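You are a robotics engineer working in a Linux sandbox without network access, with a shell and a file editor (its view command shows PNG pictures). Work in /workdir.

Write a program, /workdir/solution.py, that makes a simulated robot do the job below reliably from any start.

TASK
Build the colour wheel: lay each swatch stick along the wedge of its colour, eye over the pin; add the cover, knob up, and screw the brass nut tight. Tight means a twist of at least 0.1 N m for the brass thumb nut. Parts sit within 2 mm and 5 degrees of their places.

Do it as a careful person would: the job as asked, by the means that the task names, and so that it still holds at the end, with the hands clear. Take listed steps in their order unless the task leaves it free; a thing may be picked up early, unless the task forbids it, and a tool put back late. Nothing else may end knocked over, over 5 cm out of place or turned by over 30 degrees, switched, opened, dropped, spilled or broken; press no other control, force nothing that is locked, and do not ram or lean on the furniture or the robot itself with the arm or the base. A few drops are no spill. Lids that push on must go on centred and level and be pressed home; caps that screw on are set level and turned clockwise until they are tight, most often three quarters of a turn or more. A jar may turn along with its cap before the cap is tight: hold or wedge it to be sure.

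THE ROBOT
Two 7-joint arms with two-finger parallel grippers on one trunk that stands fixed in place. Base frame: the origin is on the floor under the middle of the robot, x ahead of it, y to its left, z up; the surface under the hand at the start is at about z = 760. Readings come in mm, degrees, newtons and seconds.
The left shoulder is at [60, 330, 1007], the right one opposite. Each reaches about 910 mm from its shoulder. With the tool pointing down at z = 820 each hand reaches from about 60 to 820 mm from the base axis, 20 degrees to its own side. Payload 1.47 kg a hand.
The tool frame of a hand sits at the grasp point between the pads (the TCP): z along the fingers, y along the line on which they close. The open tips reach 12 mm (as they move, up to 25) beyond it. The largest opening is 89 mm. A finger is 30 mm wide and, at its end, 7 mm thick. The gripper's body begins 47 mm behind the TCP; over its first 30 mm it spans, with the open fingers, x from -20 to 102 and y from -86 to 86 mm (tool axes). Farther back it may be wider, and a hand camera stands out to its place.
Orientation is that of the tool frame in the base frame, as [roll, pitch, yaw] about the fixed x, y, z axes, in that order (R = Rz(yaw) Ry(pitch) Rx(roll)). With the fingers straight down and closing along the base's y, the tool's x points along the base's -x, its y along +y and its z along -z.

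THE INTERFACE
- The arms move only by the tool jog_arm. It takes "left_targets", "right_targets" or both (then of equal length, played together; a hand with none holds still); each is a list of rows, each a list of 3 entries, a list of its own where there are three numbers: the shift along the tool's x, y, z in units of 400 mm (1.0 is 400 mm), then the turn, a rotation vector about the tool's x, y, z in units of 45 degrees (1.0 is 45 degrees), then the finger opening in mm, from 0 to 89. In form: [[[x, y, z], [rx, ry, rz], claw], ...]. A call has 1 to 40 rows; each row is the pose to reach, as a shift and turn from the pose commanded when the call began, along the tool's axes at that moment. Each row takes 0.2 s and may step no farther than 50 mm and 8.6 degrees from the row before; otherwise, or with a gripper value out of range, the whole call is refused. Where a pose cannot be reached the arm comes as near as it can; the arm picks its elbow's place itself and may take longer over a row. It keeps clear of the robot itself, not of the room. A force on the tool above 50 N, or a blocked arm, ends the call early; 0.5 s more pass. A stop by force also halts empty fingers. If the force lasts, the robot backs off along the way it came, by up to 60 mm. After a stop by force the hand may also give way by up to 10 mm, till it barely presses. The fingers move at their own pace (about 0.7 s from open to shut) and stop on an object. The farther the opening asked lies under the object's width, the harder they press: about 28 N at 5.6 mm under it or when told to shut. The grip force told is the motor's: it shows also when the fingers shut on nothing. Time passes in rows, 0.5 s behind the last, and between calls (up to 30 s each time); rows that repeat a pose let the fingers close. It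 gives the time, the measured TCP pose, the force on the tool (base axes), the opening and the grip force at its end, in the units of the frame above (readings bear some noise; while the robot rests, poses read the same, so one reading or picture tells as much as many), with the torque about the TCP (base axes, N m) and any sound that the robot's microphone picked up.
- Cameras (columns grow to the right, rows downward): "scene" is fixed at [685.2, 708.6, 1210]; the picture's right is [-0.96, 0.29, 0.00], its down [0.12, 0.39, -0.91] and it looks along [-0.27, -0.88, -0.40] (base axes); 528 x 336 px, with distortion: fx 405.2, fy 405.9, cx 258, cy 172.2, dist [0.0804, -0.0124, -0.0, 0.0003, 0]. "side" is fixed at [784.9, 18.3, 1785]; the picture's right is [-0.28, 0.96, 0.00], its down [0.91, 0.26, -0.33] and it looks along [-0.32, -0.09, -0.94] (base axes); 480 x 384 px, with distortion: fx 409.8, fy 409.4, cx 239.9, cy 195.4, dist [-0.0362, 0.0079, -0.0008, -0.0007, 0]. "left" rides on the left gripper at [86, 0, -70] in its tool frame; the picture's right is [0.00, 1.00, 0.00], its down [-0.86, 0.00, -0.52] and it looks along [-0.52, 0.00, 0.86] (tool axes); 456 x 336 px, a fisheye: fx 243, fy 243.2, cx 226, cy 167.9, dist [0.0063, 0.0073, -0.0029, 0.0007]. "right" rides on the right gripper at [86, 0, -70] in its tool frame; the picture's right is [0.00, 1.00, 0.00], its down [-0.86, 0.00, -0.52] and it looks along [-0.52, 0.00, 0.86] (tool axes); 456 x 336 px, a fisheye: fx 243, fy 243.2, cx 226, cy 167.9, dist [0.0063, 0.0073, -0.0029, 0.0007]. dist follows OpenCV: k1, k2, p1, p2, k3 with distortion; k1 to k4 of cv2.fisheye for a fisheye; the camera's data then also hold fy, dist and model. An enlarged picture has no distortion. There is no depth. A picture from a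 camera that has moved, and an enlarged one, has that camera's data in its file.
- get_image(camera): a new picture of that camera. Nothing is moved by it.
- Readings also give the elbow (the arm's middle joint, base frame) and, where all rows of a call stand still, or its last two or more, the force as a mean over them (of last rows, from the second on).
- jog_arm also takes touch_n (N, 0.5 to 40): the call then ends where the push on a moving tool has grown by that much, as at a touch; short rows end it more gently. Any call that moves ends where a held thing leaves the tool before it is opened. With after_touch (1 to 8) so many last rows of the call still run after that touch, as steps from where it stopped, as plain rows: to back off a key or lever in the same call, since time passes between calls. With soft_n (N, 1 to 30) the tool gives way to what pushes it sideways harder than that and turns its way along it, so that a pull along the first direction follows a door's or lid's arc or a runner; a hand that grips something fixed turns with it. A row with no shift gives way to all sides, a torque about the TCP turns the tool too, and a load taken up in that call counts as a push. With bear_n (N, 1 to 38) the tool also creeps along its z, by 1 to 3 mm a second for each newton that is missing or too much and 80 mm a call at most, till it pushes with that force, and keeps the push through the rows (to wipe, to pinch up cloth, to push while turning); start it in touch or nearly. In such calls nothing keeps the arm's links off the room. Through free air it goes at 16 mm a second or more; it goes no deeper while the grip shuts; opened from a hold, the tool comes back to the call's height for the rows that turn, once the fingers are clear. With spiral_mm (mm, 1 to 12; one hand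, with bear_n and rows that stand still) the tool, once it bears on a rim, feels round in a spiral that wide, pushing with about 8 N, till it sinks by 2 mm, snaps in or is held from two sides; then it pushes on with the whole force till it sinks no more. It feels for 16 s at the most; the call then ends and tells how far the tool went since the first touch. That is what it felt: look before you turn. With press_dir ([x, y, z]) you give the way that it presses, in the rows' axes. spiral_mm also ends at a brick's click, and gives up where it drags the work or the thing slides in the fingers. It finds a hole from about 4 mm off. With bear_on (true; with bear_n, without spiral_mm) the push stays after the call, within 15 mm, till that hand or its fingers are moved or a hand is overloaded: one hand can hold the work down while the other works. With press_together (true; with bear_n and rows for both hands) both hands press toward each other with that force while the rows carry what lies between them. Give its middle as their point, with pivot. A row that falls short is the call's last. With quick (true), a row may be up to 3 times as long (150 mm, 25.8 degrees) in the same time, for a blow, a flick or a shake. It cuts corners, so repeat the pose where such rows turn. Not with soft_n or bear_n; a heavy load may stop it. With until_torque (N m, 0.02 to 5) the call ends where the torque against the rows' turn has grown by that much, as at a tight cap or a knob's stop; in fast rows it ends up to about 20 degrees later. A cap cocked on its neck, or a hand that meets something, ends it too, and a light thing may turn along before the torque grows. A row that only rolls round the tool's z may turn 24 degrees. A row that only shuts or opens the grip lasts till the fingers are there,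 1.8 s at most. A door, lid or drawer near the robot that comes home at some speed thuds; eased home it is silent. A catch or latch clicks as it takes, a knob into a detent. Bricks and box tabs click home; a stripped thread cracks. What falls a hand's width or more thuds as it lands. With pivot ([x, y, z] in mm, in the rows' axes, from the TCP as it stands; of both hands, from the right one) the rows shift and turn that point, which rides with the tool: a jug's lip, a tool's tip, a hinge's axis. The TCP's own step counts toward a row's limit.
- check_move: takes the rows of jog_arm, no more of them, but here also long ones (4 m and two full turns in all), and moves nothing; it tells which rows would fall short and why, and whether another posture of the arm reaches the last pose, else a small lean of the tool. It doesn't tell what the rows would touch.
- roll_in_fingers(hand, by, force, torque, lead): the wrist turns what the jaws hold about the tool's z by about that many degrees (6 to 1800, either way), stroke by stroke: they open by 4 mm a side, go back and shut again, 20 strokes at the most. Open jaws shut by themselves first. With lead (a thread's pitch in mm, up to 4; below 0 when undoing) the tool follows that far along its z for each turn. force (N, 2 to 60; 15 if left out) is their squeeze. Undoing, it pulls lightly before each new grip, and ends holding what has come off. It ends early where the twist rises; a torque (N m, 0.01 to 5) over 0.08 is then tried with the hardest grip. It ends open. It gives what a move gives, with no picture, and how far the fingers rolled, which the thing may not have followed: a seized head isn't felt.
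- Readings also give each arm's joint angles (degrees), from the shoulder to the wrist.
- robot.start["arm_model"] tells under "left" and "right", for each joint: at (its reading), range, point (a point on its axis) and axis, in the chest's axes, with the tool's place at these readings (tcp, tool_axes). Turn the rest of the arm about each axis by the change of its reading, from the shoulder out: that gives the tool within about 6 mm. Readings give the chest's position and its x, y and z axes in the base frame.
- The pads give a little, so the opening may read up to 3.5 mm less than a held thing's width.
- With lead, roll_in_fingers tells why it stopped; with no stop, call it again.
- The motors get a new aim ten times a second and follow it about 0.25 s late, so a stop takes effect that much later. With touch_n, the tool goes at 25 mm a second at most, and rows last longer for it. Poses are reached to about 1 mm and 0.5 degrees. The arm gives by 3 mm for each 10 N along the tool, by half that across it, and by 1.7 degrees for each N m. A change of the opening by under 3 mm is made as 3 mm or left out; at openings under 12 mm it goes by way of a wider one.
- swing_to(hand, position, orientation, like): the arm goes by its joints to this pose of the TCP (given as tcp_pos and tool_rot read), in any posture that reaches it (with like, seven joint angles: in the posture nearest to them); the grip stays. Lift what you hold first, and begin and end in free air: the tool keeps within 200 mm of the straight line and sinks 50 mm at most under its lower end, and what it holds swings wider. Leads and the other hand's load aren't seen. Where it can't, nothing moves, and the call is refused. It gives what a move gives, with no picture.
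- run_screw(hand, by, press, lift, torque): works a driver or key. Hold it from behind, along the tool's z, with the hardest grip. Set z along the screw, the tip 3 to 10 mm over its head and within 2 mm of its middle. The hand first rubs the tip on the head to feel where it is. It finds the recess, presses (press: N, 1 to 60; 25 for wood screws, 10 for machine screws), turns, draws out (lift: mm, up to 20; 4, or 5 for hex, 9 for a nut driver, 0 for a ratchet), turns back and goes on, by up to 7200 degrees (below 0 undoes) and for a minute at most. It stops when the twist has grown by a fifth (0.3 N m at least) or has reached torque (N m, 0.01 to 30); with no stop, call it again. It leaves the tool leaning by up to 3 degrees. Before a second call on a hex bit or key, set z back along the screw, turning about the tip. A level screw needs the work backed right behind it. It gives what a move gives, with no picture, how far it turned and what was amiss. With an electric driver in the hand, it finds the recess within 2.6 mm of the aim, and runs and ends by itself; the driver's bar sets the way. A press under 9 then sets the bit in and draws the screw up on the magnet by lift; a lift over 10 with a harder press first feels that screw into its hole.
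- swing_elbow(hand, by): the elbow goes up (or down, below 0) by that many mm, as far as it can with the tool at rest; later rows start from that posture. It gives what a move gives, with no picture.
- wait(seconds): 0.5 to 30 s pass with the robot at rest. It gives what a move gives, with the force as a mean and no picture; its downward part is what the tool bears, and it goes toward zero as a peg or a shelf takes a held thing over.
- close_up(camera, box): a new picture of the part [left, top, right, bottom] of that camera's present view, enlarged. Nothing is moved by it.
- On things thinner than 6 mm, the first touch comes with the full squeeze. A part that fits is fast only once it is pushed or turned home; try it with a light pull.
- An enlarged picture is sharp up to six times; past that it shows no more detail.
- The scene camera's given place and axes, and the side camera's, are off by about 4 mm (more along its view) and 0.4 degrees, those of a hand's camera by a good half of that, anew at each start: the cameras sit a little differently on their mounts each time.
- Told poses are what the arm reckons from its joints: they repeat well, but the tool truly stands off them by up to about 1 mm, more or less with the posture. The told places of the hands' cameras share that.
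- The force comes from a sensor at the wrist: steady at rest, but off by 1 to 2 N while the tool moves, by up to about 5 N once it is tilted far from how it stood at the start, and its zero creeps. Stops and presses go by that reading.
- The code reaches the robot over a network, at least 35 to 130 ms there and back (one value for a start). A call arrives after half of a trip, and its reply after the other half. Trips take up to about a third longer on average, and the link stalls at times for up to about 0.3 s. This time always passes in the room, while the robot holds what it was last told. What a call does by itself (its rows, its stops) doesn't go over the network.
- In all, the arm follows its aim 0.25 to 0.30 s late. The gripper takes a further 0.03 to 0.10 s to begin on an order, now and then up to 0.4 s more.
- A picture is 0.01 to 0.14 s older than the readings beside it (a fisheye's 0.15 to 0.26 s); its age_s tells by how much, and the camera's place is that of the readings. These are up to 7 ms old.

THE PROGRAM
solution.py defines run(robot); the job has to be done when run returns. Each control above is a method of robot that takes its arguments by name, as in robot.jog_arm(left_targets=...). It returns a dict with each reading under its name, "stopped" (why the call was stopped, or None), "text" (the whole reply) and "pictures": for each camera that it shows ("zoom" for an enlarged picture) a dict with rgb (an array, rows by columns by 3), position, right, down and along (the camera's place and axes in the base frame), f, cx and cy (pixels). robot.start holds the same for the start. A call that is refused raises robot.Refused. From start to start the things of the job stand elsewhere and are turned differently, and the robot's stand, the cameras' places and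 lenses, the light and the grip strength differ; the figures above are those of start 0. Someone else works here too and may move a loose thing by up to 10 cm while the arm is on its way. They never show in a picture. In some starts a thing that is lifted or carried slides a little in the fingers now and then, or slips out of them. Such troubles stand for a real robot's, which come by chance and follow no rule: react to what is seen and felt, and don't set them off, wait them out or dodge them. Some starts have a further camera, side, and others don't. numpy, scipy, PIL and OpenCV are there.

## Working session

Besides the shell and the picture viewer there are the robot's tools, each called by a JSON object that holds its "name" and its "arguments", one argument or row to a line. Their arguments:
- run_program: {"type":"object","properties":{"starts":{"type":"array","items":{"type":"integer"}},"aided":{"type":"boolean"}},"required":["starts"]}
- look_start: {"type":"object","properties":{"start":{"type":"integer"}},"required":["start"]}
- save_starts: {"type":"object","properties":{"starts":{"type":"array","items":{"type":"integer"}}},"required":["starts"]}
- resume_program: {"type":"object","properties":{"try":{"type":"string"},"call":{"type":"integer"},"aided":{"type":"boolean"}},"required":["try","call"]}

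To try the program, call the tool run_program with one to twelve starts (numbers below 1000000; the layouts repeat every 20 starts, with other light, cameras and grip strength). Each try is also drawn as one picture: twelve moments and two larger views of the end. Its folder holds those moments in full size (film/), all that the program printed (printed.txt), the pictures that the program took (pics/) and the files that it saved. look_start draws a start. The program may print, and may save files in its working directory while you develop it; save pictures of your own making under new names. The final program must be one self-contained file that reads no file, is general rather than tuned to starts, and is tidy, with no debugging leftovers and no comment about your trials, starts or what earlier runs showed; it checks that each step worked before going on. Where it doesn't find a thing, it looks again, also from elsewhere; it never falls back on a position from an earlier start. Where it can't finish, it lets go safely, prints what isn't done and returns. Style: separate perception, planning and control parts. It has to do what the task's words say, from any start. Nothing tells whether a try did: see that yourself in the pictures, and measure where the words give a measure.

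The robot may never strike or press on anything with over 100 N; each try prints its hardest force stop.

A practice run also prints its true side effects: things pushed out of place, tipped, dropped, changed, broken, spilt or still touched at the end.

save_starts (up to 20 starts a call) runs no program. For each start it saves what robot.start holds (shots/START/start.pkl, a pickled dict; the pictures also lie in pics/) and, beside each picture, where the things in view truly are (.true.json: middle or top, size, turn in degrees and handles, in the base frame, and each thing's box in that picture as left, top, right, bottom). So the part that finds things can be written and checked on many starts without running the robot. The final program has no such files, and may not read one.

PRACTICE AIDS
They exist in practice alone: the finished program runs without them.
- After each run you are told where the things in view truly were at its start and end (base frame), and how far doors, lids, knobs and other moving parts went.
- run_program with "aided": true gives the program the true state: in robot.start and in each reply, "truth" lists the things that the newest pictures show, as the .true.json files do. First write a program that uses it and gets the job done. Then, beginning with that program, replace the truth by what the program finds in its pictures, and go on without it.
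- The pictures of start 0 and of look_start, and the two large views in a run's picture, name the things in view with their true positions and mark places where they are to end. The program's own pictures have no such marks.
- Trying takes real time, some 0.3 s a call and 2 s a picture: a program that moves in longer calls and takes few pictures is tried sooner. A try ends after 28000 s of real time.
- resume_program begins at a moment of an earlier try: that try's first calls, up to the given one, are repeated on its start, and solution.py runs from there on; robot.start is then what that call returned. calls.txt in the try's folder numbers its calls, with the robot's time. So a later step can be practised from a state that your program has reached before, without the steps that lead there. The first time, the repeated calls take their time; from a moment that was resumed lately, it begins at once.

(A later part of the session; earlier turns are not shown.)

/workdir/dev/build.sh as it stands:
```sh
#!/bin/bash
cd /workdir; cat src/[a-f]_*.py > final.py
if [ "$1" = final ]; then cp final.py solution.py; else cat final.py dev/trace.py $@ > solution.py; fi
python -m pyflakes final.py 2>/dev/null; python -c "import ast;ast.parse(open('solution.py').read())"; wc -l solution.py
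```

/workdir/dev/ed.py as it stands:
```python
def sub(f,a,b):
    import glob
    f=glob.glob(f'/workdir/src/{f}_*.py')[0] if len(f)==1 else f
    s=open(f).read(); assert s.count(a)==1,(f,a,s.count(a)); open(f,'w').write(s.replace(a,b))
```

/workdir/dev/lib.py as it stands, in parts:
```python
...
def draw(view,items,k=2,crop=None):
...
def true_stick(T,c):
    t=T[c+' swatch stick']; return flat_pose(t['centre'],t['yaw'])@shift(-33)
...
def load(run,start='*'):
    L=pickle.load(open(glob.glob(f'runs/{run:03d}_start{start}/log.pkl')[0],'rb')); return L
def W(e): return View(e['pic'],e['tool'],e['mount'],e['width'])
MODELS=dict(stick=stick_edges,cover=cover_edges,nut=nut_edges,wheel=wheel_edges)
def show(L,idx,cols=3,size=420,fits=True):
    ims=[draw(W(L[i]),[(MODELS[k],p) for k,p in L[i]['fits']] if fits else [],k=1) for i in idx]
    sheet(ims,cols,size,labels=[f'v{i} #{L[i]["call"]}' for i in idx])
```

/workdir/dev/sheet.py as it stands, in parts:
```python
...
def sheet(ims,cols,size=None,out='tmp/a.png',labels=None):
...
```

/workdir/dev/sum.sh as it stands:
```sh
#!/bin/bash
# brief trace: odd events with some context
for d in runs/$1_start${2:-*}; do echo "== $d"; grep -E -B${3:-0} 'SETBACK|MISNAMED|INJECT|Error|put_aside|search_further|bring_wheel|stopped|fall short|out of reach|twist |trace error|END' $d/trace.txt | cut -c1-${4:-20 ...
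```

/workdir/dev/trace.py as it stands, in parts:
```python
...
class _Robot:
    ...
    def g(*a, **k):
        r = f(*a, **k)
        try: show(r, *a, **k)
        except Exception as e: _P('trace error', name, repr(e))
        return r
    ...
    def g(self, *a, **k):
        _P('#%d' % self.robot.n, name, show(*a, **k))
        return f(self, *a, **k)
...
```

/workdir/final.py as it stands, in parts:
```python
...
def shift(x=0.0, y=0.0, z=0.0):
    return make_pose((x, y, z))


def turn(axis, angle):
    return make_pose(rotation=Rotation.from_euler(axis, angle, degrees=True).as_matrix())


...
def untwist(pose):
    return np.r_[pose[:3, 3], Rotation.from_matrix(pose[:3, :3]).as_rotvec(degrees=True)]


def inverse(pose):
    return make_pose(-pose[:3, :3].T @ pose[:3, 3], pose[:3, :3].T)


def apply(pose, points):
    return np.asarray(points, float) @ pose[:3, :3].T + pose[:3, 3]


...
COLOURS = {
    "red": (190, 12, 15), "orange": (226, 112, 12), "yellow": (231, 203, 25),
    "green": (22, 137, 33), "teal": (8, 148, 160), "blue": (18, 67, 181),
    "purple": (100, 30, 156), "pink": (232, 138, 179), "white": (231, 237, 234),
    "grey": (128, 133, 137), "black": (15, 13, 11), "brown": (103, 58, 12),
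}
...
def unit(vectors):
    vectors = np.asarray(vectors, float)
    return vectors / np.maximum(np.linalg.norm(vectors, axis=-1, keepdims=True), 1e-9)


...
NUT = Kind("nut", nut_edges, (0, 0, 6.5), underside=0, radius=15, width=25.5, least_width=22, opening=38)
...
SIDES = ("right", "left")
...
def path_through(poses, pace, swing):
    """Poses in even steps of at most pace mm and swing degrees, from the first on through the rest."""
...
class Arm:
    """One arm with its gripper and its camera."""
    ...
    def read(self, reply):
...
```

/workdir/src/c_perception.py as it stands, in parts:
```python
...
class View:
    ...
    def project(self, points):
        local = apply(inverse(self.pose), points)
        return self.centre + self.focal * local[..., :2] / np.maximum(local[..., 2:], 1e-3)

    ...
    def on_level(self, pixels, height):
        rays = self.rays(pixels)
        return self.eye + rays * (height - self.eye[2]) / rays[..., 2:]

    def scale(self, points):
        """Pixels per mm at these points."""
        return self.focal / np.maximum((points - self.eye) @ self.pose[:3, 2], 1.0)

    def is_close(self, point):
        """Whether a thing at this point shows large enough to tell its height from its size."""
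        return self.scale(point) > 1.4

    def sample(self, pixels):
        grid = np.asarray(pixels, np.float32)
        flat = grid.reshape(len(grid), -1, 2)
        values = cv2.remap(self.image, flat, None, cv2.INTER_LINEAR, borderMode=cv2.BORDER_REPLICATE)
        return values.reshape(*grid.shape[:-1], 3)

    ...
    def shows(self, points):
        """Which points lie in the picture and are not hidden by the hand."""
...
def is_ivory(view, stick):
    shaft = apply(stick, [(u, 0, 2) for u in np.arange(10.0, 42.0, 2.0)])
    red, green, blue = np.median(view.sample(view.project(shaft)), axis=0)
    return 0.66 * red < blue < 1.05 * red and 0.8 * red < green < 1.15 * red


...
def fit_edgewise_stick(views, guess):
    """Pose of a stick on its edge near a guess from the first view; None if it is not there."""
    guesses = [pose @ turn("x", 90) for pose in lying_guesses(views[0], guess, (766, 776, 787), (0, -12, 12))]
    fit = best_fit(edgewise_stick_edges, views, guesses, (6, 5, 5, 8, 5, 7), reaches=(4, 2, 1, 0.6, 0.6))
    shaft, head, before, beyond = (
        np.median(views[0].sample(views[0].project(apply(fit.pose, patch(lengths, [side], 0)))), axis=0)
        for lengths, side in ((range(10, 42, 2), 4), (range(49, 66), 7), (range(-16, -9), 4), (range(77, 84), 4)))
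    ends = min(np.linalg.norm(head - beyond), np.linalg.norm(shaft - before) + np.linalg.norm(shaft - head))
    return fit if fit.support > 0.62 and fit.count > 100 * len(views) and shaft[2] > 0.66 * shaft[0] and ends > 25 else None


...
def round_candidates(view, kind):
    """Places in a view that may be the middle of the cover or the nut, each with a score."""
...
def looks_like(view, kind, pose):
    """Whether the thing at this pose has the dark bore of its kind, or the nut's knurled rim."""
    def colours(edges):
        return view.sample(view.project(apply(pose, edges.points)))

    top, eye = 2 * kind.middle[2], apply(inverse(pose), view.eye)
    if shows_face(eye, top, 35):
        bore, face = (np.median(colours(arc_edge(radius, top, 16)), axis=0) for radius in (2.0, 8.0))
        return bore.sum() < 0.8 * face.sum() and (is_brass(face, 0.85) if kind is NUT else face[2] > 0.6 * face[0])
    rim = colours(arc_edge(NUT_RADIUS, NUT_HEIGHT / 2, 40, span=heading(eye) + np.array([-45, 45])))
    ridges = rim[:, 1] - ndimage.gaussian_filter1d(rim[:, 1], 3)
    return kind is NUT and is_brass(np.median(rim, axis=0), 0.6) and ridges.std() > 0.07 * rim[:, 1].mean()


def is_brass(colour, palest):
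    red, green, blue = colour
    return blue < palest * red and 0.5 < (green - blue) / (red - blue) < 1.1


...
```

```bash
cd /workdir && dev/sum.sh 031 28 8 220 60; dev/sum.sh 031 34 7 200 40
```

```text
== runs/031_start28
     v35 wheel sup 0.99 122 [ 701.35 -132.44  780.95] yaw -126.23 tilt 0.04
     v35 seated teal True
     v36 wheel sup 0.99 165 [ 701.31 -132.97  781.32] yaw -126.24 tilt 0.04
     v36 seated teal True
#108 move_wheel [ 701. -133.] 44
     v37 wheel sup 0.97 257 [ 701.05 -133.47  780.65] yaw -126.27 tilt 0.24
     lower left -0.17 F [-0.4 -0.3  0.2]
     grip 5.6 F [-0.3 -0.7  0.2]
   SETBACK the right arm was stopped: the pose is out of reach ['present_wedges', 'turn_wheel', 'move_wheel', 'go']
--
     v54 seated purple False
     v55 wheel sup 0.98 125 [ 701.76 -134.89  780.81] yaw -11.58 tilt 0.12
     v55 held sup 0.87 105 d [ 0.06 -0.03  4.91 -0.06  4.62  0.05]
     v56 wheel sup 0.98 108 [ 701.63 -134.76  780.46] yaw -11.59 tilt 0.1
     v56 held sup 0.89 106 d [-0.02 -0.03  0.07  0.16  0.12 -0.06]
     lower left 0.91 F [ 2.1 -1.5  1.7]
     v57 wheel sup 0.99 99 [ 701.72 -134.76  780.42] yaw -11.63 tilt 0.11
     v57 seated purple False
   SETBACK the purple stick does not go over its pin ['_run_code', 'lay_sticks', 'work_on_sticks', 'lay_stick']
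--
     v115 wheel sup 0.87 238 [ 701.35 -135.1   781.06] yaw -123.16 tilt 0.25
     v115 height nut 27.72
#334 screw_nut 
     v116 wheel sup 0.84 277 [ 701.53 -134.74  780.64] yaw -123.25 tilt 0.3
     v116 height nut 28.73
     lower left -0.26 F [-0.4 -0.2  0.5]
   #338 roll_in_fingers fingers rolled: 1080.0 | strokes: 7
     grip 26.1 F [-0.2  0.   0.6]
     twist 0.02 F [-0.2 -0.8  0.6] ([701.0, -135.0, 812.0], 105.0, 0) ([701.0, -135.0, 787.0], 147.0, 0)
     v117 wheel sup 0.86 276 [ 701.62 -134.84  780.7 ] yaw -123.25 tilt 0.31
     v117 height nut 25.67
     lower left -0.67 F [-0.2 -0.5  0.4]
   #362 roll_in_fingers fingers rolled: 1070.0 | strokes: 7
     grip 25.7 F [-0.1 -1.7  0.3]
     twist 0.17 F [ 0.1 -0.9  0.3] ([701.0, -135.0, 809.0], 94.0, 0) ([701.0, -135.0, 787.0], 147.0, 0)
     v118 wheel sup 0.86 277 [ 701.99 -134.83  780.74] yaw -123.24 tilt 0.35
     v118 height nut 22.4
#377 let_go 
     hand right [ 701.44 -134.94  872.38] [13.6 45.5  5.5 62.7 -3.9 72.   1.7]
joints right [-38.6  -5.7 -43.6  51.3 -33.4  15.8 -83.3] [ 36.3  61.8  41.3 140.7  25.1  82.7 168. ]
joints left [-33.7 -15.2 -58.6  45.8 -11.7  11.1 -61. ] [ 56.1  63.5  11.1 122.5  15.7  80.1 145.1]
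END real 779.16 cpu 134.94
== runs/031_start34
     v2 wheel sup 0.82 286 [ 547.5  -107.47  779.62] yaw -2.88 tilt 0.0
   sticks 12 True {'orange': (605, 141, 778, 98), 'white': (608, 181, 778, 128), 'black': (603, 100, 778, 115), 'green': (600, 61, 778, 151), 'blue': (611, 220, 778, 114), 'pink': (598, 21, 778, 104),
   truth odd {'base': ([547.0, -109.0, 787.0], -93.0, 0), 'cover': ([679.0, -8.0, 777.0], -66.0, 13), 'nut': ([695.0, -439.0, 767.0], -112.0, 0)}
#18 lay_stick blue right cost 0
     v4 stick NONE
#20 measure_stick 
     v5 stick NONE
   SETBACK a stick is not where it was ['lay_sticks', 'work_on_sticks', 'lay_stick', 'reach_for_stick']
--
     v62 seated red True
     v63 wheel sup 1.0 163 [ 546.51 -105.43  780.22] yaw -177.25 tilt 0.35
     v63 seated red True
#184 lay_stick orange right cost 0
     v64 stick NONE
#186 measure_stick 
     v65 stick NONE
   SETBACK a stick is not where it was ['lay_sticks', 'work_on_sticks', 'lay_stick', 'reach_for_stick']
--
     v105 height nut 28.82
#304 screw_nut 
     v106 wheel sup 0.86 267 [ 547.11 -105.7   780.12] yaw -11.61 tilt 0.14
     v106 height nut 29.05
     lower left 0.23 F [-0.9 -0.5  0.6]
   #308 roll_in_fingers fingers rolled: 1060.0 | strokes: 7
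     grip 26.0 F [-0.1 -1.3  0.6]
     twist 0.02 F [-0.6 -0.4  0.7] ([547.0, -107.0, 812.0], -104.0, 0) ([547.0, -107.0, 787.0], -102.0, 0)
     v107 wheel sup 0.86 268 [ 547.2  -105.44  780.13] yaw -11.63 tilt 0.14
     v107 height nut 26.0
     lower left 0.27 F [-0.7 -0.5  0.7]
   #332 roll_in_fingers fingers rolled: 1080.0 | strokes: 7
     grip 26.0 F [-0.7 -0.4  0.8]
     twist 0.17 F [-0.7 -0.4  0.6] ([547.0, -107.0, 809.0], -135.0, 0) ([547.0, -107.0, 787.0], -102.0, 0)
     v108 wheel sup 0.88 267 [ 547.51 -106.23  780.2 ] yaw -11.91 tilt 0.1
     v108 height nut 22.69
#351 let_go 
     hand right [ 547.4  -105.6   872.85] [ 24.1  16.6   0.7 107.9  -0.3  55.4   0. ]
joints right [-115.9  -33.9  -29.4   48.9  -41.8   10.5  -90.1] [ 51.5  60.8 133.6 154.6  46.1  71.8 169.2]
joints left [  -3.9  -10.4  -50.8   45.   -20.5   12.8 -151.3] [ 53.1  62.4  22.6 137.7  12.5  74.4  94.2]
END real 743.87 cpu 123.72
```

```bash
cd /workdir && n=$(grep -n '#443 unwind' runs/031_start25/trace.txt | head -1 | cut -d: -f1); tail -n +$n runs/031_start25/trace.txt | grep -vE 'wheel sup|stick (sup|NONE)|height|unwind' | cut -c1-200 | head -50; cat > tmp/s.py <<'EOF'
exec(open('dev/lib.py').read())
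L=load(31,25)
show(L,[88,89,90,100,101,102,128,129,130,131,142,143],cols=4,size=320)
EOF
python tmp/s.py
```

```text
     v161 nut NONE
     v162 nut NONE
     v163 nut NONE
     v164 nut NONE
     v165 nut NONE
   SETBACK the nut is not in sight ['add_nut', 'set_on_post', 'choose_round_pick', 'find_round']
#487 let_go 
     hand left [684.3  607.12 887.91] [-14.3  29.2 -10.7  98.6   8.8  28.1  -3.5]
#489 take_stock 
     v167 wheel NONE
#498 inspect_wheel 
   inspected: missing [] True False
   truth odd {'base': ([658.0, -77.0, 787.0], -42.0, 0), 'cover': ([658.0, -77.0, 793.0], -68.0, 0), 'nut': ([551.0, -186.0, 773.0], -169.0, 90)}
#504 add_cover 
#504 add_nut 
     v173 nut sup 0.6 108 [ 552.23 -191.62  772.84] yaw 91.28 tilt 52.6
     v173+ nut sup 0.53 156 [ 552.26 -192.34  773.36] yaw 101.07 tilt 89.58
#508 put_aside nut 36 ['right']
#509 take nut right lean 85/-5 facing -0.1 open 38 cost 98 tip [-4.2  0.   6.1]
     lower left -0.42 F [-0.5 -0.1 -0.1]
     grip 25.5 F [-0.6 -0.2 -0.2]
   #512 jog_arm stopped in row 5 (right hand): the held thing left the tool; the commanded pose is now the measured one
   SETBACK the right arm was stopped: stopped in row 5 (right hand): the held thing left the tool; the commanded pose is now the measured one ['choose_round_pick', 'put_aside', 'take', 'go']
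#512 let_go 
     grip 0.0 F [-0.8  0.  -0.5]
     hand right [ 550.71 -185.59  871.58] [ -9.9  13.2  25.5 114.4  -0.3  53.4  94.2]
joints right [-176.3  -83.4  -43.3   36.3 -108.2  -95.2  -73.1] [ 41.6  63.7 133.7 181.3  27.6  71.8 113.3]
joints left [ -14.5  -29.2  -39.3   61.4  -13.5   15.2 -138.5] [ 61.5  53.9  11.7 135.2  24.8  85.8  38.3]
END real 780.47 cpu 178.92
```

View /workdir/tmp/a.png

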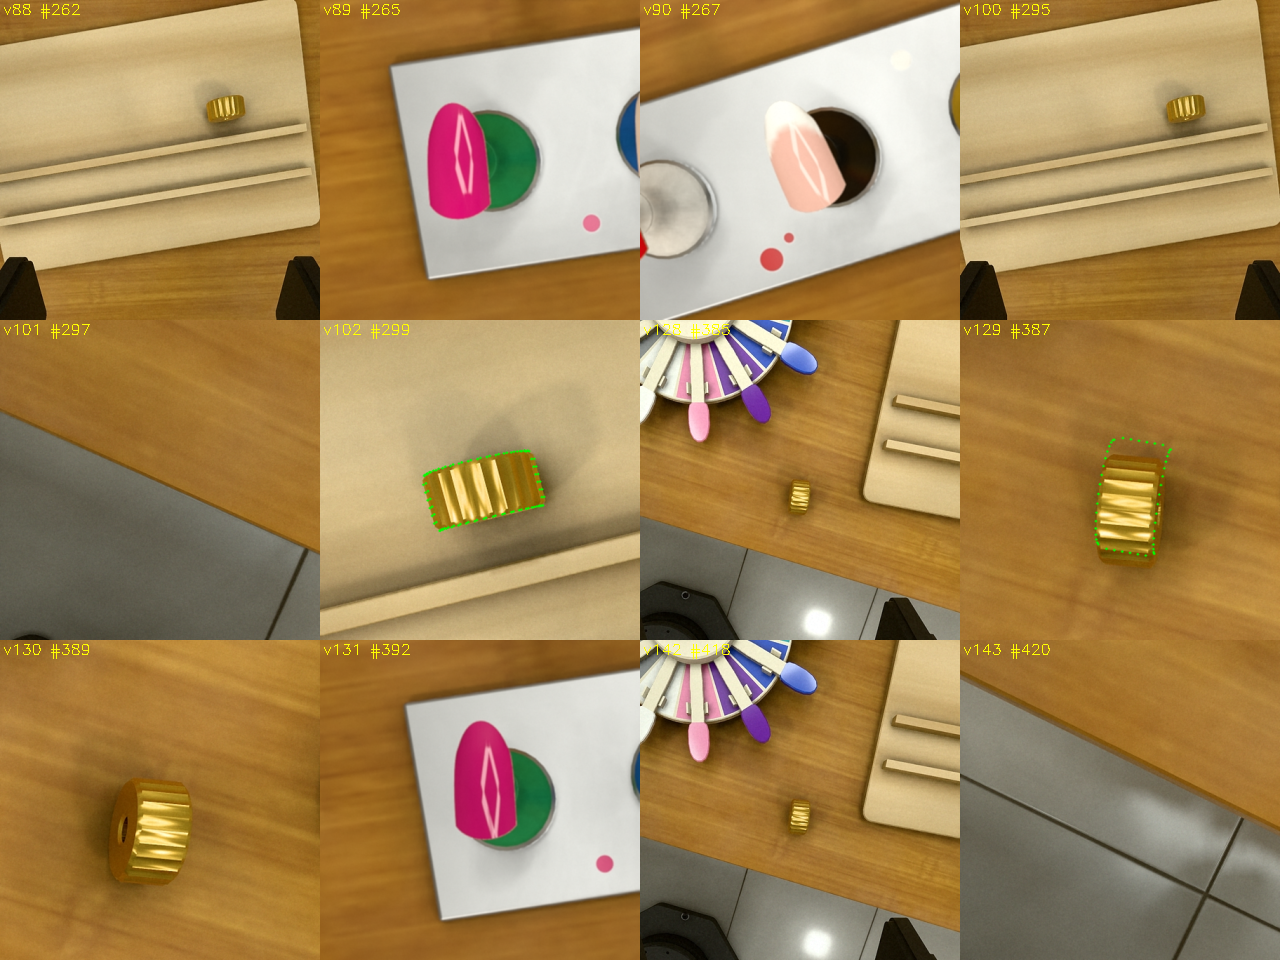

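```bash
cd /workdir && grep -E 'truth odd|sticks 1|SETBACK|lay_stick' runs/031_start34/trace.txt | cut -c1-330 | head -22; echo; grep -A3 -E '#108 move_wheel' runs/031_start28/trace.txt | head -3; grep -E '^   #1[01][0-9]|hand right' runs/031_start28/trace.txt | head -4 | cut -c1-250;  grep -A32 'lay_stick purple' runs/031_start28/trace.txt | grep -v wheel | cut -c1-150 | head -30
```

```text
   sticks 12 True {'orange': (605, 141, 778, 98), 'white': (608, 181, 778, 128), 'black': (603, 100, 778, 115), 'green': (600, 61, 778, 151), 'blue': (611, 220, 778, 114), 'pink': (598, 21, 778, 104), 'teal': (565, -519, 778, 125), 'red': (576, -440, 778, 94), 'purple': (582, -400, 778, 71), 'grey': (571, -479, 778, 58), 'brown'
   truth odd {'base': ([547.0, -109.0, 787.0], -93.0, 0), 'cover': ([679.0, -8.0, 777.0], -66.0, 13), 'nut': ([695.0, -439.0, 767.0], -112.0, 0)}
#18 lay_stick blue right cost 0
   SETBACK a stick is not where it was ['lay_sticks', 'work_on_sticks', 'lay_stick', 'reach_for_stick']
   sticks 12 True {'white': (608, 181, 778, 115), 'orange': (605, 141, 778, 91), 'black': (603, 100, 778, 116), 'green': (600, 62, 778, 139), 'pink': (598, 21, 778, 85), 'red': (577, -440, 778, 91), 'blue': (611, 220, 778, 116), 'teal': (566, -519, 778, 124), 'purple': (582, -400, 778, 73), 'yellow': (594, -320, 778, 123), 'grey
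   truth odd {'base': ([547.0, -109.0, 787.0], -93.0, 0), 'cover': ([679.0, -8.0, 777.0], -66.0, 13), 'nut': ([695.0, -439.0, 767.0], -112.0, 0)}
#35 lay_stick pink left cost 0
#54 lay_stick white left cost 0
#68 lay_stick black left cost 0
#82 lay_stick blue left cost 155
#96 lay_stick purple right cost 0
#113 lay_stick teal right cost 0
#134 lay_stick green right cost 0
#156 lay_stick brown right cost 0
#170 lay_stick red right cost 0
#184 lay_stick orange right cost 0
   SETBACK a stick is not where it was ['lay_sticks', 'work_on_sticks', 'lay_stick', 'reach_for_stick']
   truth odd {'base': ([546.0, -107.0, 787.0], 92.0, 0), 'cover': ([679.0, -8.0, 777.0], -66.0, 13), 'nut': ([695.0, -439.0, 767.0], -112.0, 0)}
#208 lay_stick grey right cost 0
#226 lay_stick yellow right cost 0
#240 lay_stick orange right cost 155

#108 move_wheel [ 701. -133.] 44
     v37 wheel sup 0.97 257 [ 701.05 -133.47  780.65] yaw -126.27 tilt 0.24
     lower left -0.17 F [-0.4 -0.3  0.2]
     hand right [ 700.57 -133.66  864.4 ] [ -3.9  51.7  38.3  61.6 -29.8  76.2 -71.5]
     hand right [ 622.96 -403.32  873.74] [-21.3  12.7  13.6 118.5  -0.2  34.1 -10.7]
     hand right [ 701.44 -134.94  872.38] [13.6 45.5  5.5 62.7 -3.9 72.   1.7]
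#133 lay_stick purple right cost 0
     v45 stick sup 0.94 106 [ 677.76 -400.68  779.28] yaw -177.39 tilt 0.53
#135 take stick right lean 15/16 facing -1.0 open 28 cost 0 tip [55.6  0.  -1.7]
     lower left 0.05 F [ 0.  -0.3  0.4]
     grip 14.9 F [ 0.1 -0.4  0.7]
     v46 held sup 0.79 92 d [ 0.09  0.25 -0.11  0.    0.51 -0.52]
     v47 held sup 0.89 92 d [-0.04  0.03  0.28  0.02  0.22 -0.07]
     lower left 0.73 F [-0.9 -0.4  1.6]
     v48 seated purple False
     v49 held sup 0.85 92 d [ 0.08 -0.2   5.13 -0.07  4.72  0.15]
     v50 held sup 0.88 96 d [-0.04 -0.04  0.56 -0.01  0.68 -0.01]
     lower left 1.62 F [ 0.4 -0.4  0.8]
     v51 seated purple False
     v52 held sup 0.87 98 d [ 0.04 -0.11  4.76 -0.01  4.43  0.17]
     v53 held sup 0.9 104 d [-0.08 -0.03  0.27  0.01  0.12  0.05]
     lower left 3.5 F [-0.6 -1.   0.8]
     v54 seated purple False
     v55 held sup 0.87 105 d [ 0.06 -0.03  4.91 -0.06  4.62  0.05]
     v56 held sup 0.89 106 d [-0.02 -0.03  0.07  0.16  0.12 -0.06]
     lower left 0.91 F [ 2.1 -1.5  1.7]
     v57 seated purple False
--
#204 lay_stick purple right cost 156
     v73 stick sup 0.95 106 [ 678.69 -400.5   779.05] yaw -177.37 tilt 0.36
#206 take stick right lean 15/15 facing -1.0 open 28 cost 156 tip [66.1  0.  -4.1]
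     lower left 0.19 F [-0.1 -0.1  0.3]
     grip 14.9 F [-0.3 -0.2  0.4]
     v74 held sup 0.83 88 d [ 2.89  0.27 -0.63  0.02 -0.16 -0.22]
     v75 held sup 0.91 90 d [ 0.03 -0.08  0.32  0.01  0.41  0.25]
     lower left -0.89 F [-0.2 -0.4  0.2]
```

```bash
cd /workdir && cat > tmp/s.py <<'EOF'
exec(open('dev/lib.py').read())
L=load(31,34); M=load(31,28)
ims=[]
for LL,idx in ((L,[4,5,6,64]),(M,[47,48,49,50,51,54,57,76])):
    for i in idx:
        ims.append(draw(W(LL[i]),[(MODELS[k],p) for k,p in LL[i]['fits'] if k!='wheel'],k=1))
sheet(ims,4,320,labels=[str(i) for i in [4,5,6,64,47,48,49,50,51,54,57,76]])
for i in (3,4,5,6,7,8,9,10): print(i,L[i]['call'],L[i]['truth']['blue swatch stick']['centre'],L[i]['tool'][:3,3],L[i]['side'])
for i in (46,47,48,49,50,51): print(i,M[i]['truth']['purple swatch stick'],M[i]['truth']['colour wheel base']['centre'],M[i]['truth']['colour wheel base']['yaw'])
EOF
python tmp/s.py | cut -c1-250
```

```text
3 18 [577.0, 222.0, 778.0] [ 595.4 -480.5 1089.4] right
4 20 [577.0, 222.0, 778.0] [549.6 225.5 848.4] right
5 22 [577.0, 222.0, 778.0] [548.3 242.1 877.5] right
6 24 [577.0, 222.0, 778.0] [540.8 132.7 878.4] right
7 28 [577.0, 222.0, 778.0] [ 574.2 -183.5 1090.9] right
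8 30 [577.0, 222.0, 778.0] [ 576.4 -463.  1090.3] right
9 33 [577.0, 222.0, 778.0] [ 577.7  317.6 1089.8] left
10 35 [577.0, 222.0, 778.0] [ 575.5   46.6 1090.9] left
46 {'name': 'purple swatch stick', 'centre': [646.0, -123.0, 831.0], 'size': [77.0, 15.0, 4.0], 'yaw': 168.0, 'tilt': 0, 'foot_top_z': [829.0, 833.0]} [701.0, -135.0, 787.0] -102.0
47 {'name': 'purple swatch stick', 'centre': [644.0, -123.0, 793.0], 'size': [77.0, 15.0, 4.0], 'yaw': 168.0, 'tilt': 1, 'foot_top_z': [791.0, 796.0]} [701.0, -135.0, 787.0] -102.0
48 {'name': 'purple swatch stick', 'centre': [645.0, -123.0, 785.0], 'size': [77.0, 15.0, 4.0], 'yaw': 168.0, 'tilt': 4, 'foot_top_z': [781.0, 790.0]} [701.0, -135.0, 787.0] -102.0
49 {'name': 'purple swatch stick', 'centre': [645.0, -123.0, 800.0], 'size': [77.0, 15.0, 4.0], 'yaw': 168.0, 'tilt': 4, 'foot_top_z': [796.0, 805.0]} [701.0, -135.0, 787.0] -102.0
50 {'name': 'purple swatch stick', 'centre': [645.0, -123.0, 792.0], 'size': [77.0, 15.0, 4.0], 'yaw': 168.0, 'tilt': 1, 'foot_top_z': [789.0, 795.0]} [701.0, -135.0, 787.0] -102.0
51 {'name': 'purple swatch stick', 'centre': [645.0, -123.0, 785.0], 'size': [77.0, 15.0, 4.0], 'yaw': 169.0, 'tilt': 3, 'foot_top_z': [781.0, 789.0]} [701.0, -135.0, 787.0] -102.0
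```

View /workdir/tmp/a.png

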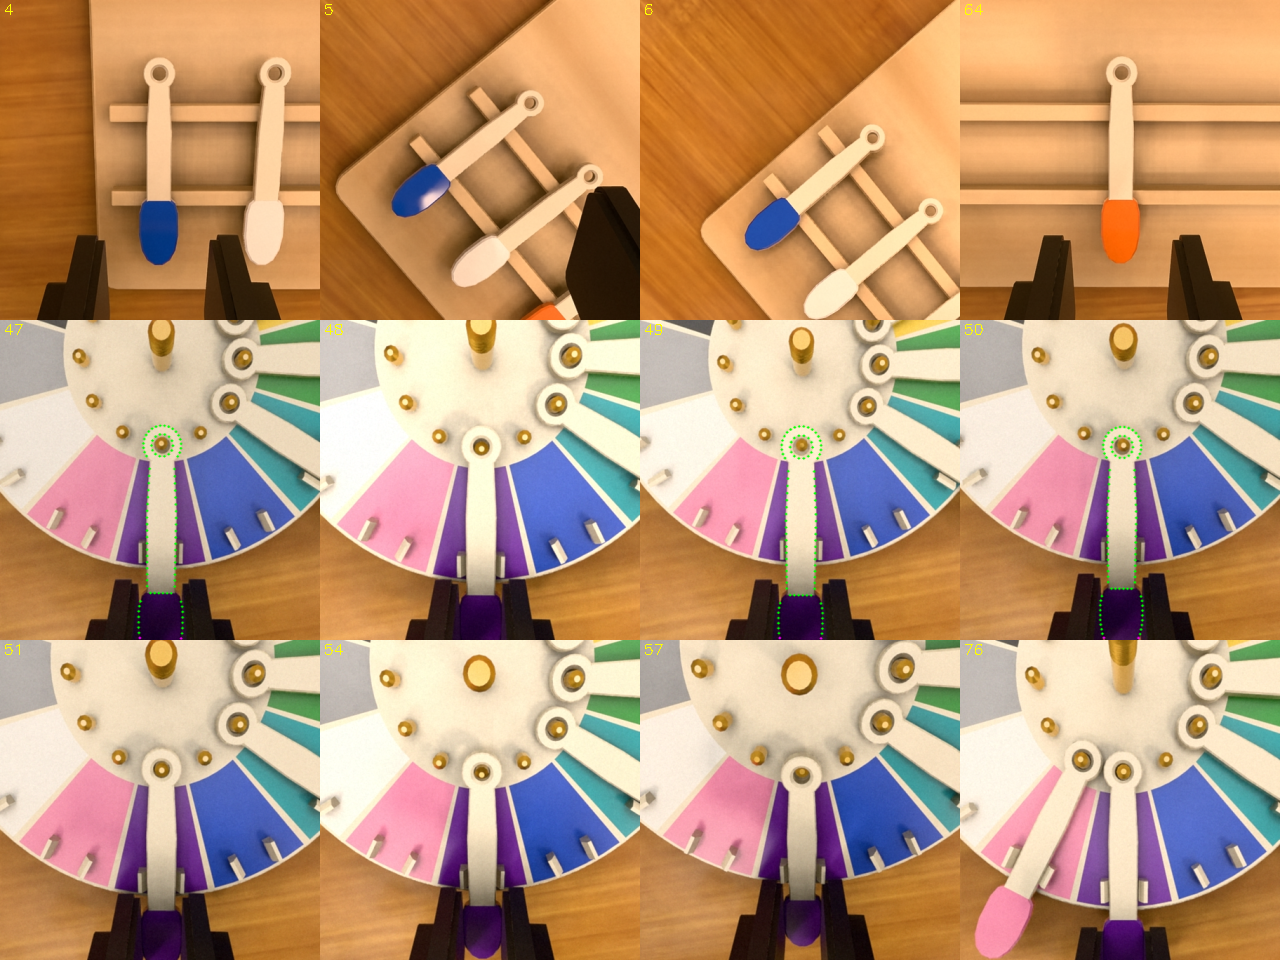

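```bash
cd /workdir && cat > dev/t36.py <<'EOF'
exec(open('dev/lib.py').read())
rows=[]
for d in sorted(glob.glob('runs/0[123]*/log.pkl')):
    r=int(d[5:8])
    if r not in (16,18,20,31): continue
    L=pickle.load(open(d,'rb'))
    for side in SIDES:
        o={'wide':[],'close':[],'rail':[],'hub':[]}
        for e in L[:60]:
            if e['side']!=side or 'mount' not in e: continue
            v=W(e)
            for c in COLOURS:
                t=e['truth'].get(c+' swatch stick')
                if not t or t['centre'][2]!=778: continue
                p=true_stick(e['truth'],c); pts=apply(p,[(u,0,2) for u in range(10,42,2)])
                if v.shows(pts).all():
                    col=np.median(v.sample(v.project(pts)),0); o['close' if v.is_close(pts[0]) else 'wide'].append((col[1]/col[0],col[2]/col[0]))
                    pts=apply(p,[(15,y,-2) for y in (-20,-16,-12,12,16,20)])
                    if v.shows(pts).all() and v.is_close(pts[0]): col=np.median(v.sample(v.project(pts)),0); o['rail'].append((col[1]/col[0],col[2]/col[0]))
        if o['wide'] and o['close']: rows.append((np.min(o['close'],0)[1],d[5:-8],side[0],np.median(o['wide'],0),np.min(o['wide'],0),np.min(o['close'],0),np.max(o['close'],0),np.max(o['rail'],0),np.median(o['rail'],0)))
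rows.sort(key=lambda r:r[0])
print('wide med, wide min, close min, close max, rail max, rail med')
for r in rows[:9]+rows[-5:]: print(*r[1:])
print(len(rows))
EOF
python dev/t36.py; python dev/t29.py 2>&1 | tail -12; cat dev/t29.py | head -30
```

```text
wide med, wide min, close min, close max, rail max, rail med
031_start34 r [0.93 0.74] [0.89 0.69] [0.8  0.61] [0.96 0.77] [0.83 0.54] [0.74 0.48]
020_start29 r [0.99 0.82] [0.96 0.78] [0.92 0.76] [0.97 0.79] [0.87 0.62] [0.84 0.57]
031_start33 r [0.92 0.78] [0.92 0.77] [0.91 0.77] [0.92 0.78] [0.84 0.6 ] [0.82 0.57]
016_start0 l [0.95 0.78] [0.93 0.76] [0.93 0.77] [0.94 0.77] [0.86 0.61] [0.86 0.61]
031_start35 r [0.93 0.77] [0.92 0.75] [0.93 0.77] [0.95 0.8 ] [0.86 0.6 ] [0.85 0.56]
016_start3 r [0.96 0.82] [0.96 0.82] [0.92 0.77] [1.   0.87] [0.87 0.63] [0.82 0.57]
020_start20 r [1.   0.85] [0.94 0.82] [0.93 0.77] [1.   0.88] [0.87 0.64] [0.83 0.59]
031_start28 r [0.93 0.82] [0.92 0.79] [0.91 0.78] [0.99 0.85] [0.86 0.64] [0.82 0.57]
031_start30 r [0.94 0.81] [0.94 0.8 ] [0.93 0.79] [0.94 0.81] [0.85 0.6 ] [0.82 0.56]
031_start21 l [0.96 0.84] [0.95 0.83] [0.96 0.84] [0.96 0.85] [0.88 0.66] [0.88 0.66]
031_start24 r [0.97 0.87] [0.96 0.85] [0.96 0.84] [1.  0.9] [0.88 0.68] [0.86 0.61]
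031_start21 r [0.99 0.89] [0.99 0.89] [0.99 0.88] [1.   0.91] [0.91 0.71] [0.9  0.69]
031_start33 l [1.04 0.94] [1.03 0.93] [1.03 0.93] [1.04 0.94] [0.95 0.74] [0.95 0.74]
020_start32 l [0.96 0.86] [0.95 0.83] [1.   0.94] [1.   0.95] [0.97 0.74] [0.97 0.74]
45
-10 Counter({'TT': 5, 'FF': 1, 'F': 1, 'FFFF': 1})
-5 Counter({'TT': 3})
0 Counter({'TT': 34, 'FTT': 3, 'FFF': 1})
5 Counter({'TT': 1})
10 Counter()
15 Counter({'TT': 210, 'FTT': 10})
20 Counter({'TT': 6, 'FTT': 1})
25 Counter({'TT': 2})
30 Counter({'TT': 1})
40 Counter()
[(20, [1.29]), (40, [2.9]), (5, [3.22]), (0, [1.33]), (0, [4.75, -0.38]), (0, [1.93]), (0, [2.0]), (5, [1.05]), (0, [1.47]), (0, [1.43]), (25, [1.72]), (0, [1.94]), (0, [3.55]), (0, [1.8]), (-110, [8.4]), (5, [1.66]), (30, [4.06, 4.18, 4.37]), (30, [1.03])]
[(0, [0.83]), (30, [0.1]), (20, [0.22]), (25, [0.46]), (10, [0.74]), (0, [1.25]), (0, [0.85]), (20, [0.77]), (20, [0.63]), (10, [0.54]), (0, [0.5]), (30, [0.61]), (0, [0.98]), (20, [1.2]), (0, [0.97]), (0, [0.74]), (15, [1.25]), (0, [1.09])]
import glob,re,collections
S=collections.defaultdict(list); N=[]; C=[]
for f in sorted(glob.glob('runs/01[5-9]_*/trace.txt')+glob.glob('runs/02*/trace.txt')):
    cur=None
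    for l in open(f):
        m=re.match(r'#\d+ take (\w+) (\w+) lean (\S+)/',l)
        if m: cur=dict(kind=m[1],lean=int(m[3]),low=[],seat=[],f=f[5:-10]); (S[5*round(cur['lean']/5)] if m[1]=='stick' else N if m[1]=='nut' else C).append(cur); continue
        if l.startswith('#') and 'unwind' not in l: cur=None
        if not cur: continue
        m=re.match(r'\s+lower left (\S+)',l)
        if m: cur['low'].append(float(m[1]))
        m=re.match(r'\s+v\d+ seated \w+ (\w+)',l)
        if m: cur['seat'].append(m[1][0])
for k in sorted(S): print(k,collections.Counter(''.join(c['seat']) for c in S[k] if c['seat']))
print([(c['lean'],c['low'][1:]) for c in N if len(c['low'])>1])
print([(c['lean'],c['low'][1:]) for c in C if len(c['low'])>1])
```

```bash
cd /workdir && grep -A22 -E '#108 move_wheel' runs/031_start28/trace.txt | cut -c1-170 | grep -v 'stick'; grep -nE '^ *11[1-6]\b' runs/031_start28/calls.txt | cut -c1-260
```

```text
#108 move_wheel [ 701. -133.] 44
     v37 wheel sup 0.97 257 [ 701.05 -133.47  780.65] yaw -126.27 tilt 0.24
     lower left -0.17 F [-0.4 -0.3  0.2]
     grip 5.6 F [-0.3 -0.7  0.2]
   SETBACK the right arm was stopped: the pose is out of reach ['present_wedges', 'turn_wheel', 'move_wheel', 'go']
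#113 let_go 
     hand right [ 700.57 -133.66  864.4 ] [ -3.9  51.7  38.3  61.6 -29.8  76.2 -71.5]
#115 take_stock 
#116 unwind 
     v38 wheel sup 0.82 286 [ 702.8  -133.94  779.65] yaw -11.63 tilt 0.0
     v41 wheel sup 0.87 286 [ 700.72 -135.03  779.57] yaw -11.75 tilt 0.0
#126 inspect_wheel 
     v42 wheel sup 0.97 286 [ 701.32 -134.51  780.89] yaw -11.62 tilt 0.12
     v43 wheel sup 0.97 286 [ 702.02 -134.55  780.76] yaw -11.59 tilt 0.14
   inspected: missing ['blue', 'purple', 'pink', 'white', 'grey', 'black'] False False
   truth odd {'base': ([701.0, -135.0, 787.0], -102.0, 0), 'cover': ([789.0, 169.0, 775.0], 19.0, 11), 'nut': ([755.0, -283.0, 771.0], -141.0, 23)}
     lower left 0.05 F [ 0.  -0.3  0.4]
     grip 14.9 F [ 0.1 -0.4  0.7]
111:111 201.4 s jog_arm
112:112 203.2 s jog_arm
113:113 211.2 s jog_arm
114:114 213.6 s jog_arm
115:115 215.0 s jog_arm
116:116 216.4 s jog_arm
```

```bash
cd /workdir && cat > tmp/e.py <<'EOF'
exec(open('dev/ed.py').read())
sub('c','return 0.66 * red < blue < 1.05 * red and 0.8 * red < green < 1.15 * red','return 0.55 * red < blue < 1.1 * red and 0.72 * red < green < 1.2 * red')
sub('c','shaft[2] > 0.66 * shaft[0]','shaft[2] > 0.58 * shaft[0]')
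sub('c','face[2] > 0.6 * face[0])','face[2] > 0.52 * face[0])')
sub('c','and 0.5 < (green - blue)','and 0.45 < (green - blue)')
EOF
python tmp/e.py; cat > tmp/x.py <<'EOF'
def run(robot):
    r=_Robot(robot); arm=Arm(r,'right'); arm.opening=0.0
    print(arm.pose.round(2),arm.joints)
    start=arm.pose; lift=shift(z=5); p=np.array([701.05,-133.47,0])
    end=shift(*p)@turn('z',170)@shift(*-p)@start
    path=path_through([start,lift@start,lift@start,lift@end,lift@end,end],4,6); path+=path[-1:]*2
    rep=arm.read(robot.jog_arm(**arm.rows(path))); print(len(path),rep['text'][:900]); print(untwist(inverse(end)@arm.pose).round(1))
EOF
dev/build.sh tmp/x.py
```

```text
2315 solution.py
```

{"name": "resume_program", "arguments": {
  "try": "031_start28",
  "call": 112,
  "aided": true
}}

```text
start 28: the program crashed; ended at 203 s after 0 calls; force stops 0; side effects: swatch disc is still touched; picture: runs/032_start28/film.png
truly, at the start (base frame, mm): colour wheel base middle [701.0, -132.0, 787.0], turned 143.0 degrees; red swatch stick middle [645.0, -442.0, 778.0], turned -178.0 degrees; orange swatch stick middle [664.0, 143.0, 778.0], turned -179.0 degrees; yellow swatch stick middle [640.0, -322.0, 778.0], turned -178.0 degrees; green swatch stick middle [665.0, 63.0, 778.0], turned -179.0 degrees; teal swatch stick middle [649.0, -522.0, 778.0], turned -178.0 degrees; blue swatch stick middle [663.0, 223.0, 778.0], turned -179.0 degrees; purple swatch stick middle [644.0, -402.0, 778.0], turned -178.0 degrees; pink swatch stick middle [665.0, 23.0, 778.0], turned -179.0 degrees; white swatch stick middle [663.0, 183.0, 778.0], turned -179.0 degrees; grey swatch stick middle [647.0, -482.0, 778.0], turned -178.0 degrees; black swatch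 stick middle [664.0, 103.0, 778.0], turned -179.0 degrees; brown swatch stick middle [642.0, -362.0, 778.0], turned -178.0 degrees; round hub cover middle [789.0, 169.0, 775.0], turned 19.0 degrees; brass thumb nut middle [755.0, -283.0, 771.0], turned -141.0 degrees
truly, at the end (base frame, mm): colour wheel base middle [701.0, -132.0, 787.0], turned 143.0 degrees; red swatch stick middle [667.0, -178.0, 782.0], turned -127.0 degrees; orange swatch stick middle [648.0, -155.0, 782.0], turned -157.0 degrees; yellow swatch stick middle [643.0, -126.0, 782.0], turned 174.0 degrees; green swatch stick middle [655.0, -98.0, 782.0], turned 143.0 degrees; teal swatch stick middle [678.0, -80.0, 782.0], turned 114.0 degrees; blue swatch stick middle [663.0, 223.0, 778.0], turned -179.0 degrees; purple swatch stick middle [644.0, -402.0, 778.0], turned -178.0 degrees; pink swatch stick middle [665.0, 23.0, 778.0], turned -179.0 degrees; white swatch stick middle [663.0, 183.0, 778.0], turned -179.0 degrees; grey swatch stick middle [647.0, -482.0, 778.0], turned -178.0 degrees; black swatch stick middle [664.0, 103.0, 778.0], turned -179.0 degrees; brown swatch stick middle [694.0, -189.0, 782.0], turned -96.0 degrees; round hub cover middle [789.0, 169.0, 775.0], turned 19.0 degrees; brass thumb nut middle [755.0, -283.0, 771.0], turned -141.0 degrees; clean-up brush middle [892.0, -244.0, 764.0], turned 58.0 degrees
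truly, parts that move: electric nail file switch turns from -12 (shut) to 12 (open) degrees: -12 at the start, -12 to -12 on the way, -12 at the end
Traceback (most recent call last):
  File "solution.py", line 2310, in run
    r=_Robot(robot); arm=Arm(r,'right'); arm.opening=0.0
                         ~~~^^^^^^^^^^^
  File "solution.py", line 1394, in __init__
    self.lens = robot.start["pictures"][side]
                ~~~~~~~~~~~~~~~~~~~~~~~^^^^^^
KeyError: 'right'
```

```bash
cd /workdir && sed -i "s/    r=_Robot(robot); arm/    robot.start['pictures']={'right':None}; r=_Robot(robot); arm/" tmp/x.py && dev/build.sh tmp/x.py
```

```text
2315 solution.py
```

{"name": "resume_program", "arguments": {
  "try": "031_start28",
  "call": 112,
  "aided": true
}}

```text
start 28: the program ran to its end; ended at 211 s after 1 calls; force stops 0; side effects: swatch disc is still touched; picture: runs/033_start28/film.png
truly, at the start (base frame, mm): colour wheel base middle [701.0, -132.0, 787.0], turned 143.0 degrees; red swatch stick middle [645.0, -442.0, 778.0], turned -178.0 degrees; orange swatch stick middle [664.0, 143.0, 778.0], turned -179.0 degrees; yellow swatch stick middle [640.0, -322.0, 778.0], turned -178.0 degrees; green swatch stick middle [665.0, 63.0, 778.0], turned -179.0 degrees; teal swatch stick middle [649.0, -522.0, 778.0], turned -178.0 degrees; blue swatch stick middle [663.0, 223.0, 778.0], turned -179.0 degrees; purple swatch stick middle [644.0, -402.0, 778.0], turned -178.0 degrees; pink swatch stick middle [665.0, 23.0, 778.0], turned -179.0 degrees; white swatch stick middle [663.0, 183.0, 778.0], turned -179.0 degrees; grey swatch stick middle [647.0, -482.0, 778.0], turned -178.0 degrees; black swatch stick middle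 [664.0, 103.0, 778.0], turned -179.0 degrees; brown swatch stick middle [642.0, -362.0, 778.0], turned -178.0 degrees; round hub cover middle [789.0, 169.0, 775.0], turned 19.0 degrees; brass thumb nut middle [755.0, -283.0, 771.0], turned -141.0 degrees
truly, at the end (base frame, mm): colour wheel base middle [701.0, -134.0, 787.0], turned -50.0 degrees; red swatch stick middle [745.0, -97.0, 782.0], turned 40.0 degrees; orange swatch stick middle [758.0, -124.0, 782.0], turned 10.0 degrees; yellow swatch stick middle [755.0, -154.0, 782.0], turned -19.0 degrees; green swatch stick middle [738.0, -178.0, 782.0], turned -50.0 degrees; teal swatch stick middle [712.0, -191.0, 782.0], turned -80.0 degrees; blue swatch stick middle [663.0, 223.0, 778.0], turned -179.0 degrees; purple swatch stick middle [644.0, -402.0, 778.0], turned -178.0 degrees; pink swatch stick middle [665.0, 23.0, 778.0], turned -179.0 degrees; white swatch stick middle [663.0, 183.0, 778.0], turned -179.0 degrees; grey swatch stick middle [647.0, -482.0, 778.0], turned -178.0 degrees; black swatch stick middle [664.0, 103.0, 778.0], turned -179.0 degrees; brown swatch stick middle [720.0, -80.0, 782.0], turned 71.0 degrees; round hub cover middle [789.0, 169.0, 775.0], turned 19.0 degrees; brass thumb nut middle [755.0, -283.0, 771.0], turned -141.0 degrees; clean-up brush middle [892.0, -244.0, 764.0], turned 58.0 degrees
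[[ 3.700e-01 -9.300e-01  0.000e+00  7.008e+02]
 [-9.300e-01 -3.700e-01 -0.000e+00 -1.331e+02]
 [ 0.000e+00 -0.000e+00 -1.000e+00  8.170e+02]
 [ 0.000e+00  0.000e+00  0.000e+00  1.000e+00]] [11.3 49.5  9.2 69.2 -8.2 61.7 89.6]
37 clock: 211.2
left_tcp_pos: [439.5, 559.5, 1018.7]
left_tool_rot: [180.0, 0.3, 31.2]
left_wrist_force: [-0.2, 0.0, -0.6]
left_mean force: [-0.3, 0.11, -0.74]
left_ft_torque: [-0.01, -0.03, -0.01]
left_width: 88.8
left_finger_force: 0.0
left_joint angles: [5.4, -7.9, -34.5, 115.3, -4.7, 71.5, 3.9]
left_elbow: [66.0, 359.0, 1303.2]
right_tcp_pos: [701.3, -134.1, 817.1]
right_tool_rot: [-179.7, -0.1, 101.9]
right_wrist_force: [-1.9, -1.2, -0.9]
right_mean force: [-1.84, -1.31, -2.21]
right_ft_torque: [0.11, -0.03, 0.01]
right_width: 5.6
right_finger_force: 25.6
right_joint angles: [-4.9, 55.9, 37.3, 67.0, -32.7, 67.5, -69.7]
right_elbow: [328.0, -320.9, 1137.0]
right joints allow a turn about the tool's z of: [270.0, -110.0]
chest position: [0.2, -0.1, 1006.8]
chest axes: [[1.0, 0.0, 0.0], [0.0, 1.0, 0.0], [0.0, 0.0, 1.0]]
[-0.2  0.  -0.1  0.2 -0.1 -0.3]
```

```bash
cd /workdir && cat > dev/t37.py <<'EOF'
# collect views (wide + 110-radius close) with the nut's truth
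exec(open('dev/lib.py').read())
S=[]
for d in sorted(glob.glob('runs/0[123]*/log.pkl')):
    r=int(d[5:8])
    if r<16: continue
    try: L=pickle.load(open(d,'rb'))
    except Exception: continue
    n=0; last=None; k=0
    for i,e in enumerate(L):
        if 'mount' not in e or e['width']<80: continue
        v=W(e); c=v.on_level(np.array(v.image.shape[1::-1])/2,772); s=v.scale(c)
        if s>2.6: continue
        T=(L[i+1] if i+1<len(L) else e)['truth'].get('brass thumb nut'); T0=e['truth'].get('brass thumb nut')
        if not T or not T0 or T['centre']!=T0['centre'] or T['centre'][2]>800 or T['centre'][2]<750: continue
        P=np.array(T['centre']); vis=v.shows(P+np.array([[0,0,0],[15,15,0],[-15,-15,0],[15,-15,0],[-15,15,0]])).all()
        key=(tuple(P),s>1.4,vis)
        rim=45<T['tilt']<135
        if i<4 or (vis and (rim or T['tilt']>135) and k<14):
            k+=i>=4
            S.append(dict(e={x:e[x] for x in ('pic','tool','mount','width')},name=f'{d[5:-8]}:{i}',P=P,tilt=T['tilt'],vis=vis,close=s>1.4))
pickle.dump(S,open('tmp/nutset.pkl','wb'))
import collections
print(collections.Counter((s['vis'],s['close'],45<s['tilt']<135) for s in S))
EOF
python dev/t37.py; cat > dev/t38.py <<'EOF'
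exec(open('dev/lib.py').read())
S=pickle.load(open('tmp/nutset.pkl','rb'))
def ev(fn):
    tr={};fa=[]
    for s in S:
        v=W(s['e']); C=fn(v); best=0
        for sc,p in C:
            if np.linalg.norm(np.cross(p-s['P'],unit(s['P']-v.eye)))<10: best=max(best,sc)
            else: fa.append((round(float(sc),2),s['name'],p[:2].round()))
        if s['vis']: tr.setdefault(('rim' if 45<s['tilt']<135 else 'flat','close' if s['close'] else 'wide'),[]).append(best)
    for k,x in tr.items(): print(k,np.sort(x).round(2)[:22],'med',np.median(x).round(2))
    fa.sort(key=lambda f:-f[0]); f=np.array([x[0] for x in fa]); print('false per view above',{t:round((f>t).sum()/len(S),2) for t in (.3,.4,.5,.6,.7,.8,.9)}); print(fa[:6])
    return fa
if __name__=='__main__': ev(lambda v: round_candidates(v,NUT))
EOF
time python dev/t38.py
```

```text
Counter({(np.False_, np.False_, False): 117, (np.True_, np.False_, False): 103, (np.True_, np.False_, True): 14, (np.True_, np.True_, False): 12, (np.True_, np.True_, True): 8})
('flat', 'wide') [0.63 0.63 0.7  0.76 0.81 0.95 1.02 1.03 1.06 1.08 1.08 1.09 1.1  1.12 1.13 1.14 1.14 1.17 1.17 1.17 1.18 1.18] med 1.36
('flat', 'close') [1.32 1.32 1.32 1.32 1.35 1.36 1.37 1.37 1.37 1.37 1.38 1.38] med 1.36
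('rim', 'wide') [0.   0.   0.6  0.63 0.67 0.68 0.7  0.71 0.71 0.73 0.73 0.73 0.75 0.81] med 0.7
('rim', 'close') [0.   0.58 0.63 0.65 0.71 0.73 0.75 0.76] med 0.68
false per view above {0.3: np.float64(7.32), 0.4: np.float64(7.32), 0.5: np.float64(7.22), 0.6: np.float64(6.13), 0.7: np.float64(3.22), 0.8: np.float64(1.27), 0.9: np.float64(0.54)}
[(1.33, '019_start0:1', array([705., -24.])), (1.32, '016_start0:1', array([705., -23.])), (1.31, '020_start29:1', array([793.,  45.])), (1.28, '019_start15:1', array([591.,  65.])), (1.28, '019_start15:2', array([590.,  70.])), (1.28, '021_start55:1', array([591.,  65.]))]
real	3m5.465s
user	3m1.926s
sys	0m3.792s
```

```bash
cd /workdir && cat > tmp/s.py <<'EOF'
exec(open('dev/lib.py').read())
S=pickle.load(open('tmp/nutset.pkl','rb'))
R=[s for s in S if s['vis'] and 45<s['tilt']<135]+[s for s in S if s['vis'] and s['tilt']<45][::8]
ims=[];lab=[]
for s in R[:36]:
    v=W(s['e']); g=np.arange(-25,25.1,1.0); pts=np.stack(np.broadcast_arrays(g[:,None],g[None],6.0),-1)+s['P']
    ims.append(cv2.resize(v.sample(v.project(pts)).astype(np.uint8),(140,140),interpolation=cv2.INTER_CUBIC)); lab.append(s['name'][1:3]+s['name'][9:])
sheet(ims,9,140,labels=lab)
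EOF
python tmp/s.py
```

```text
(no output)
```

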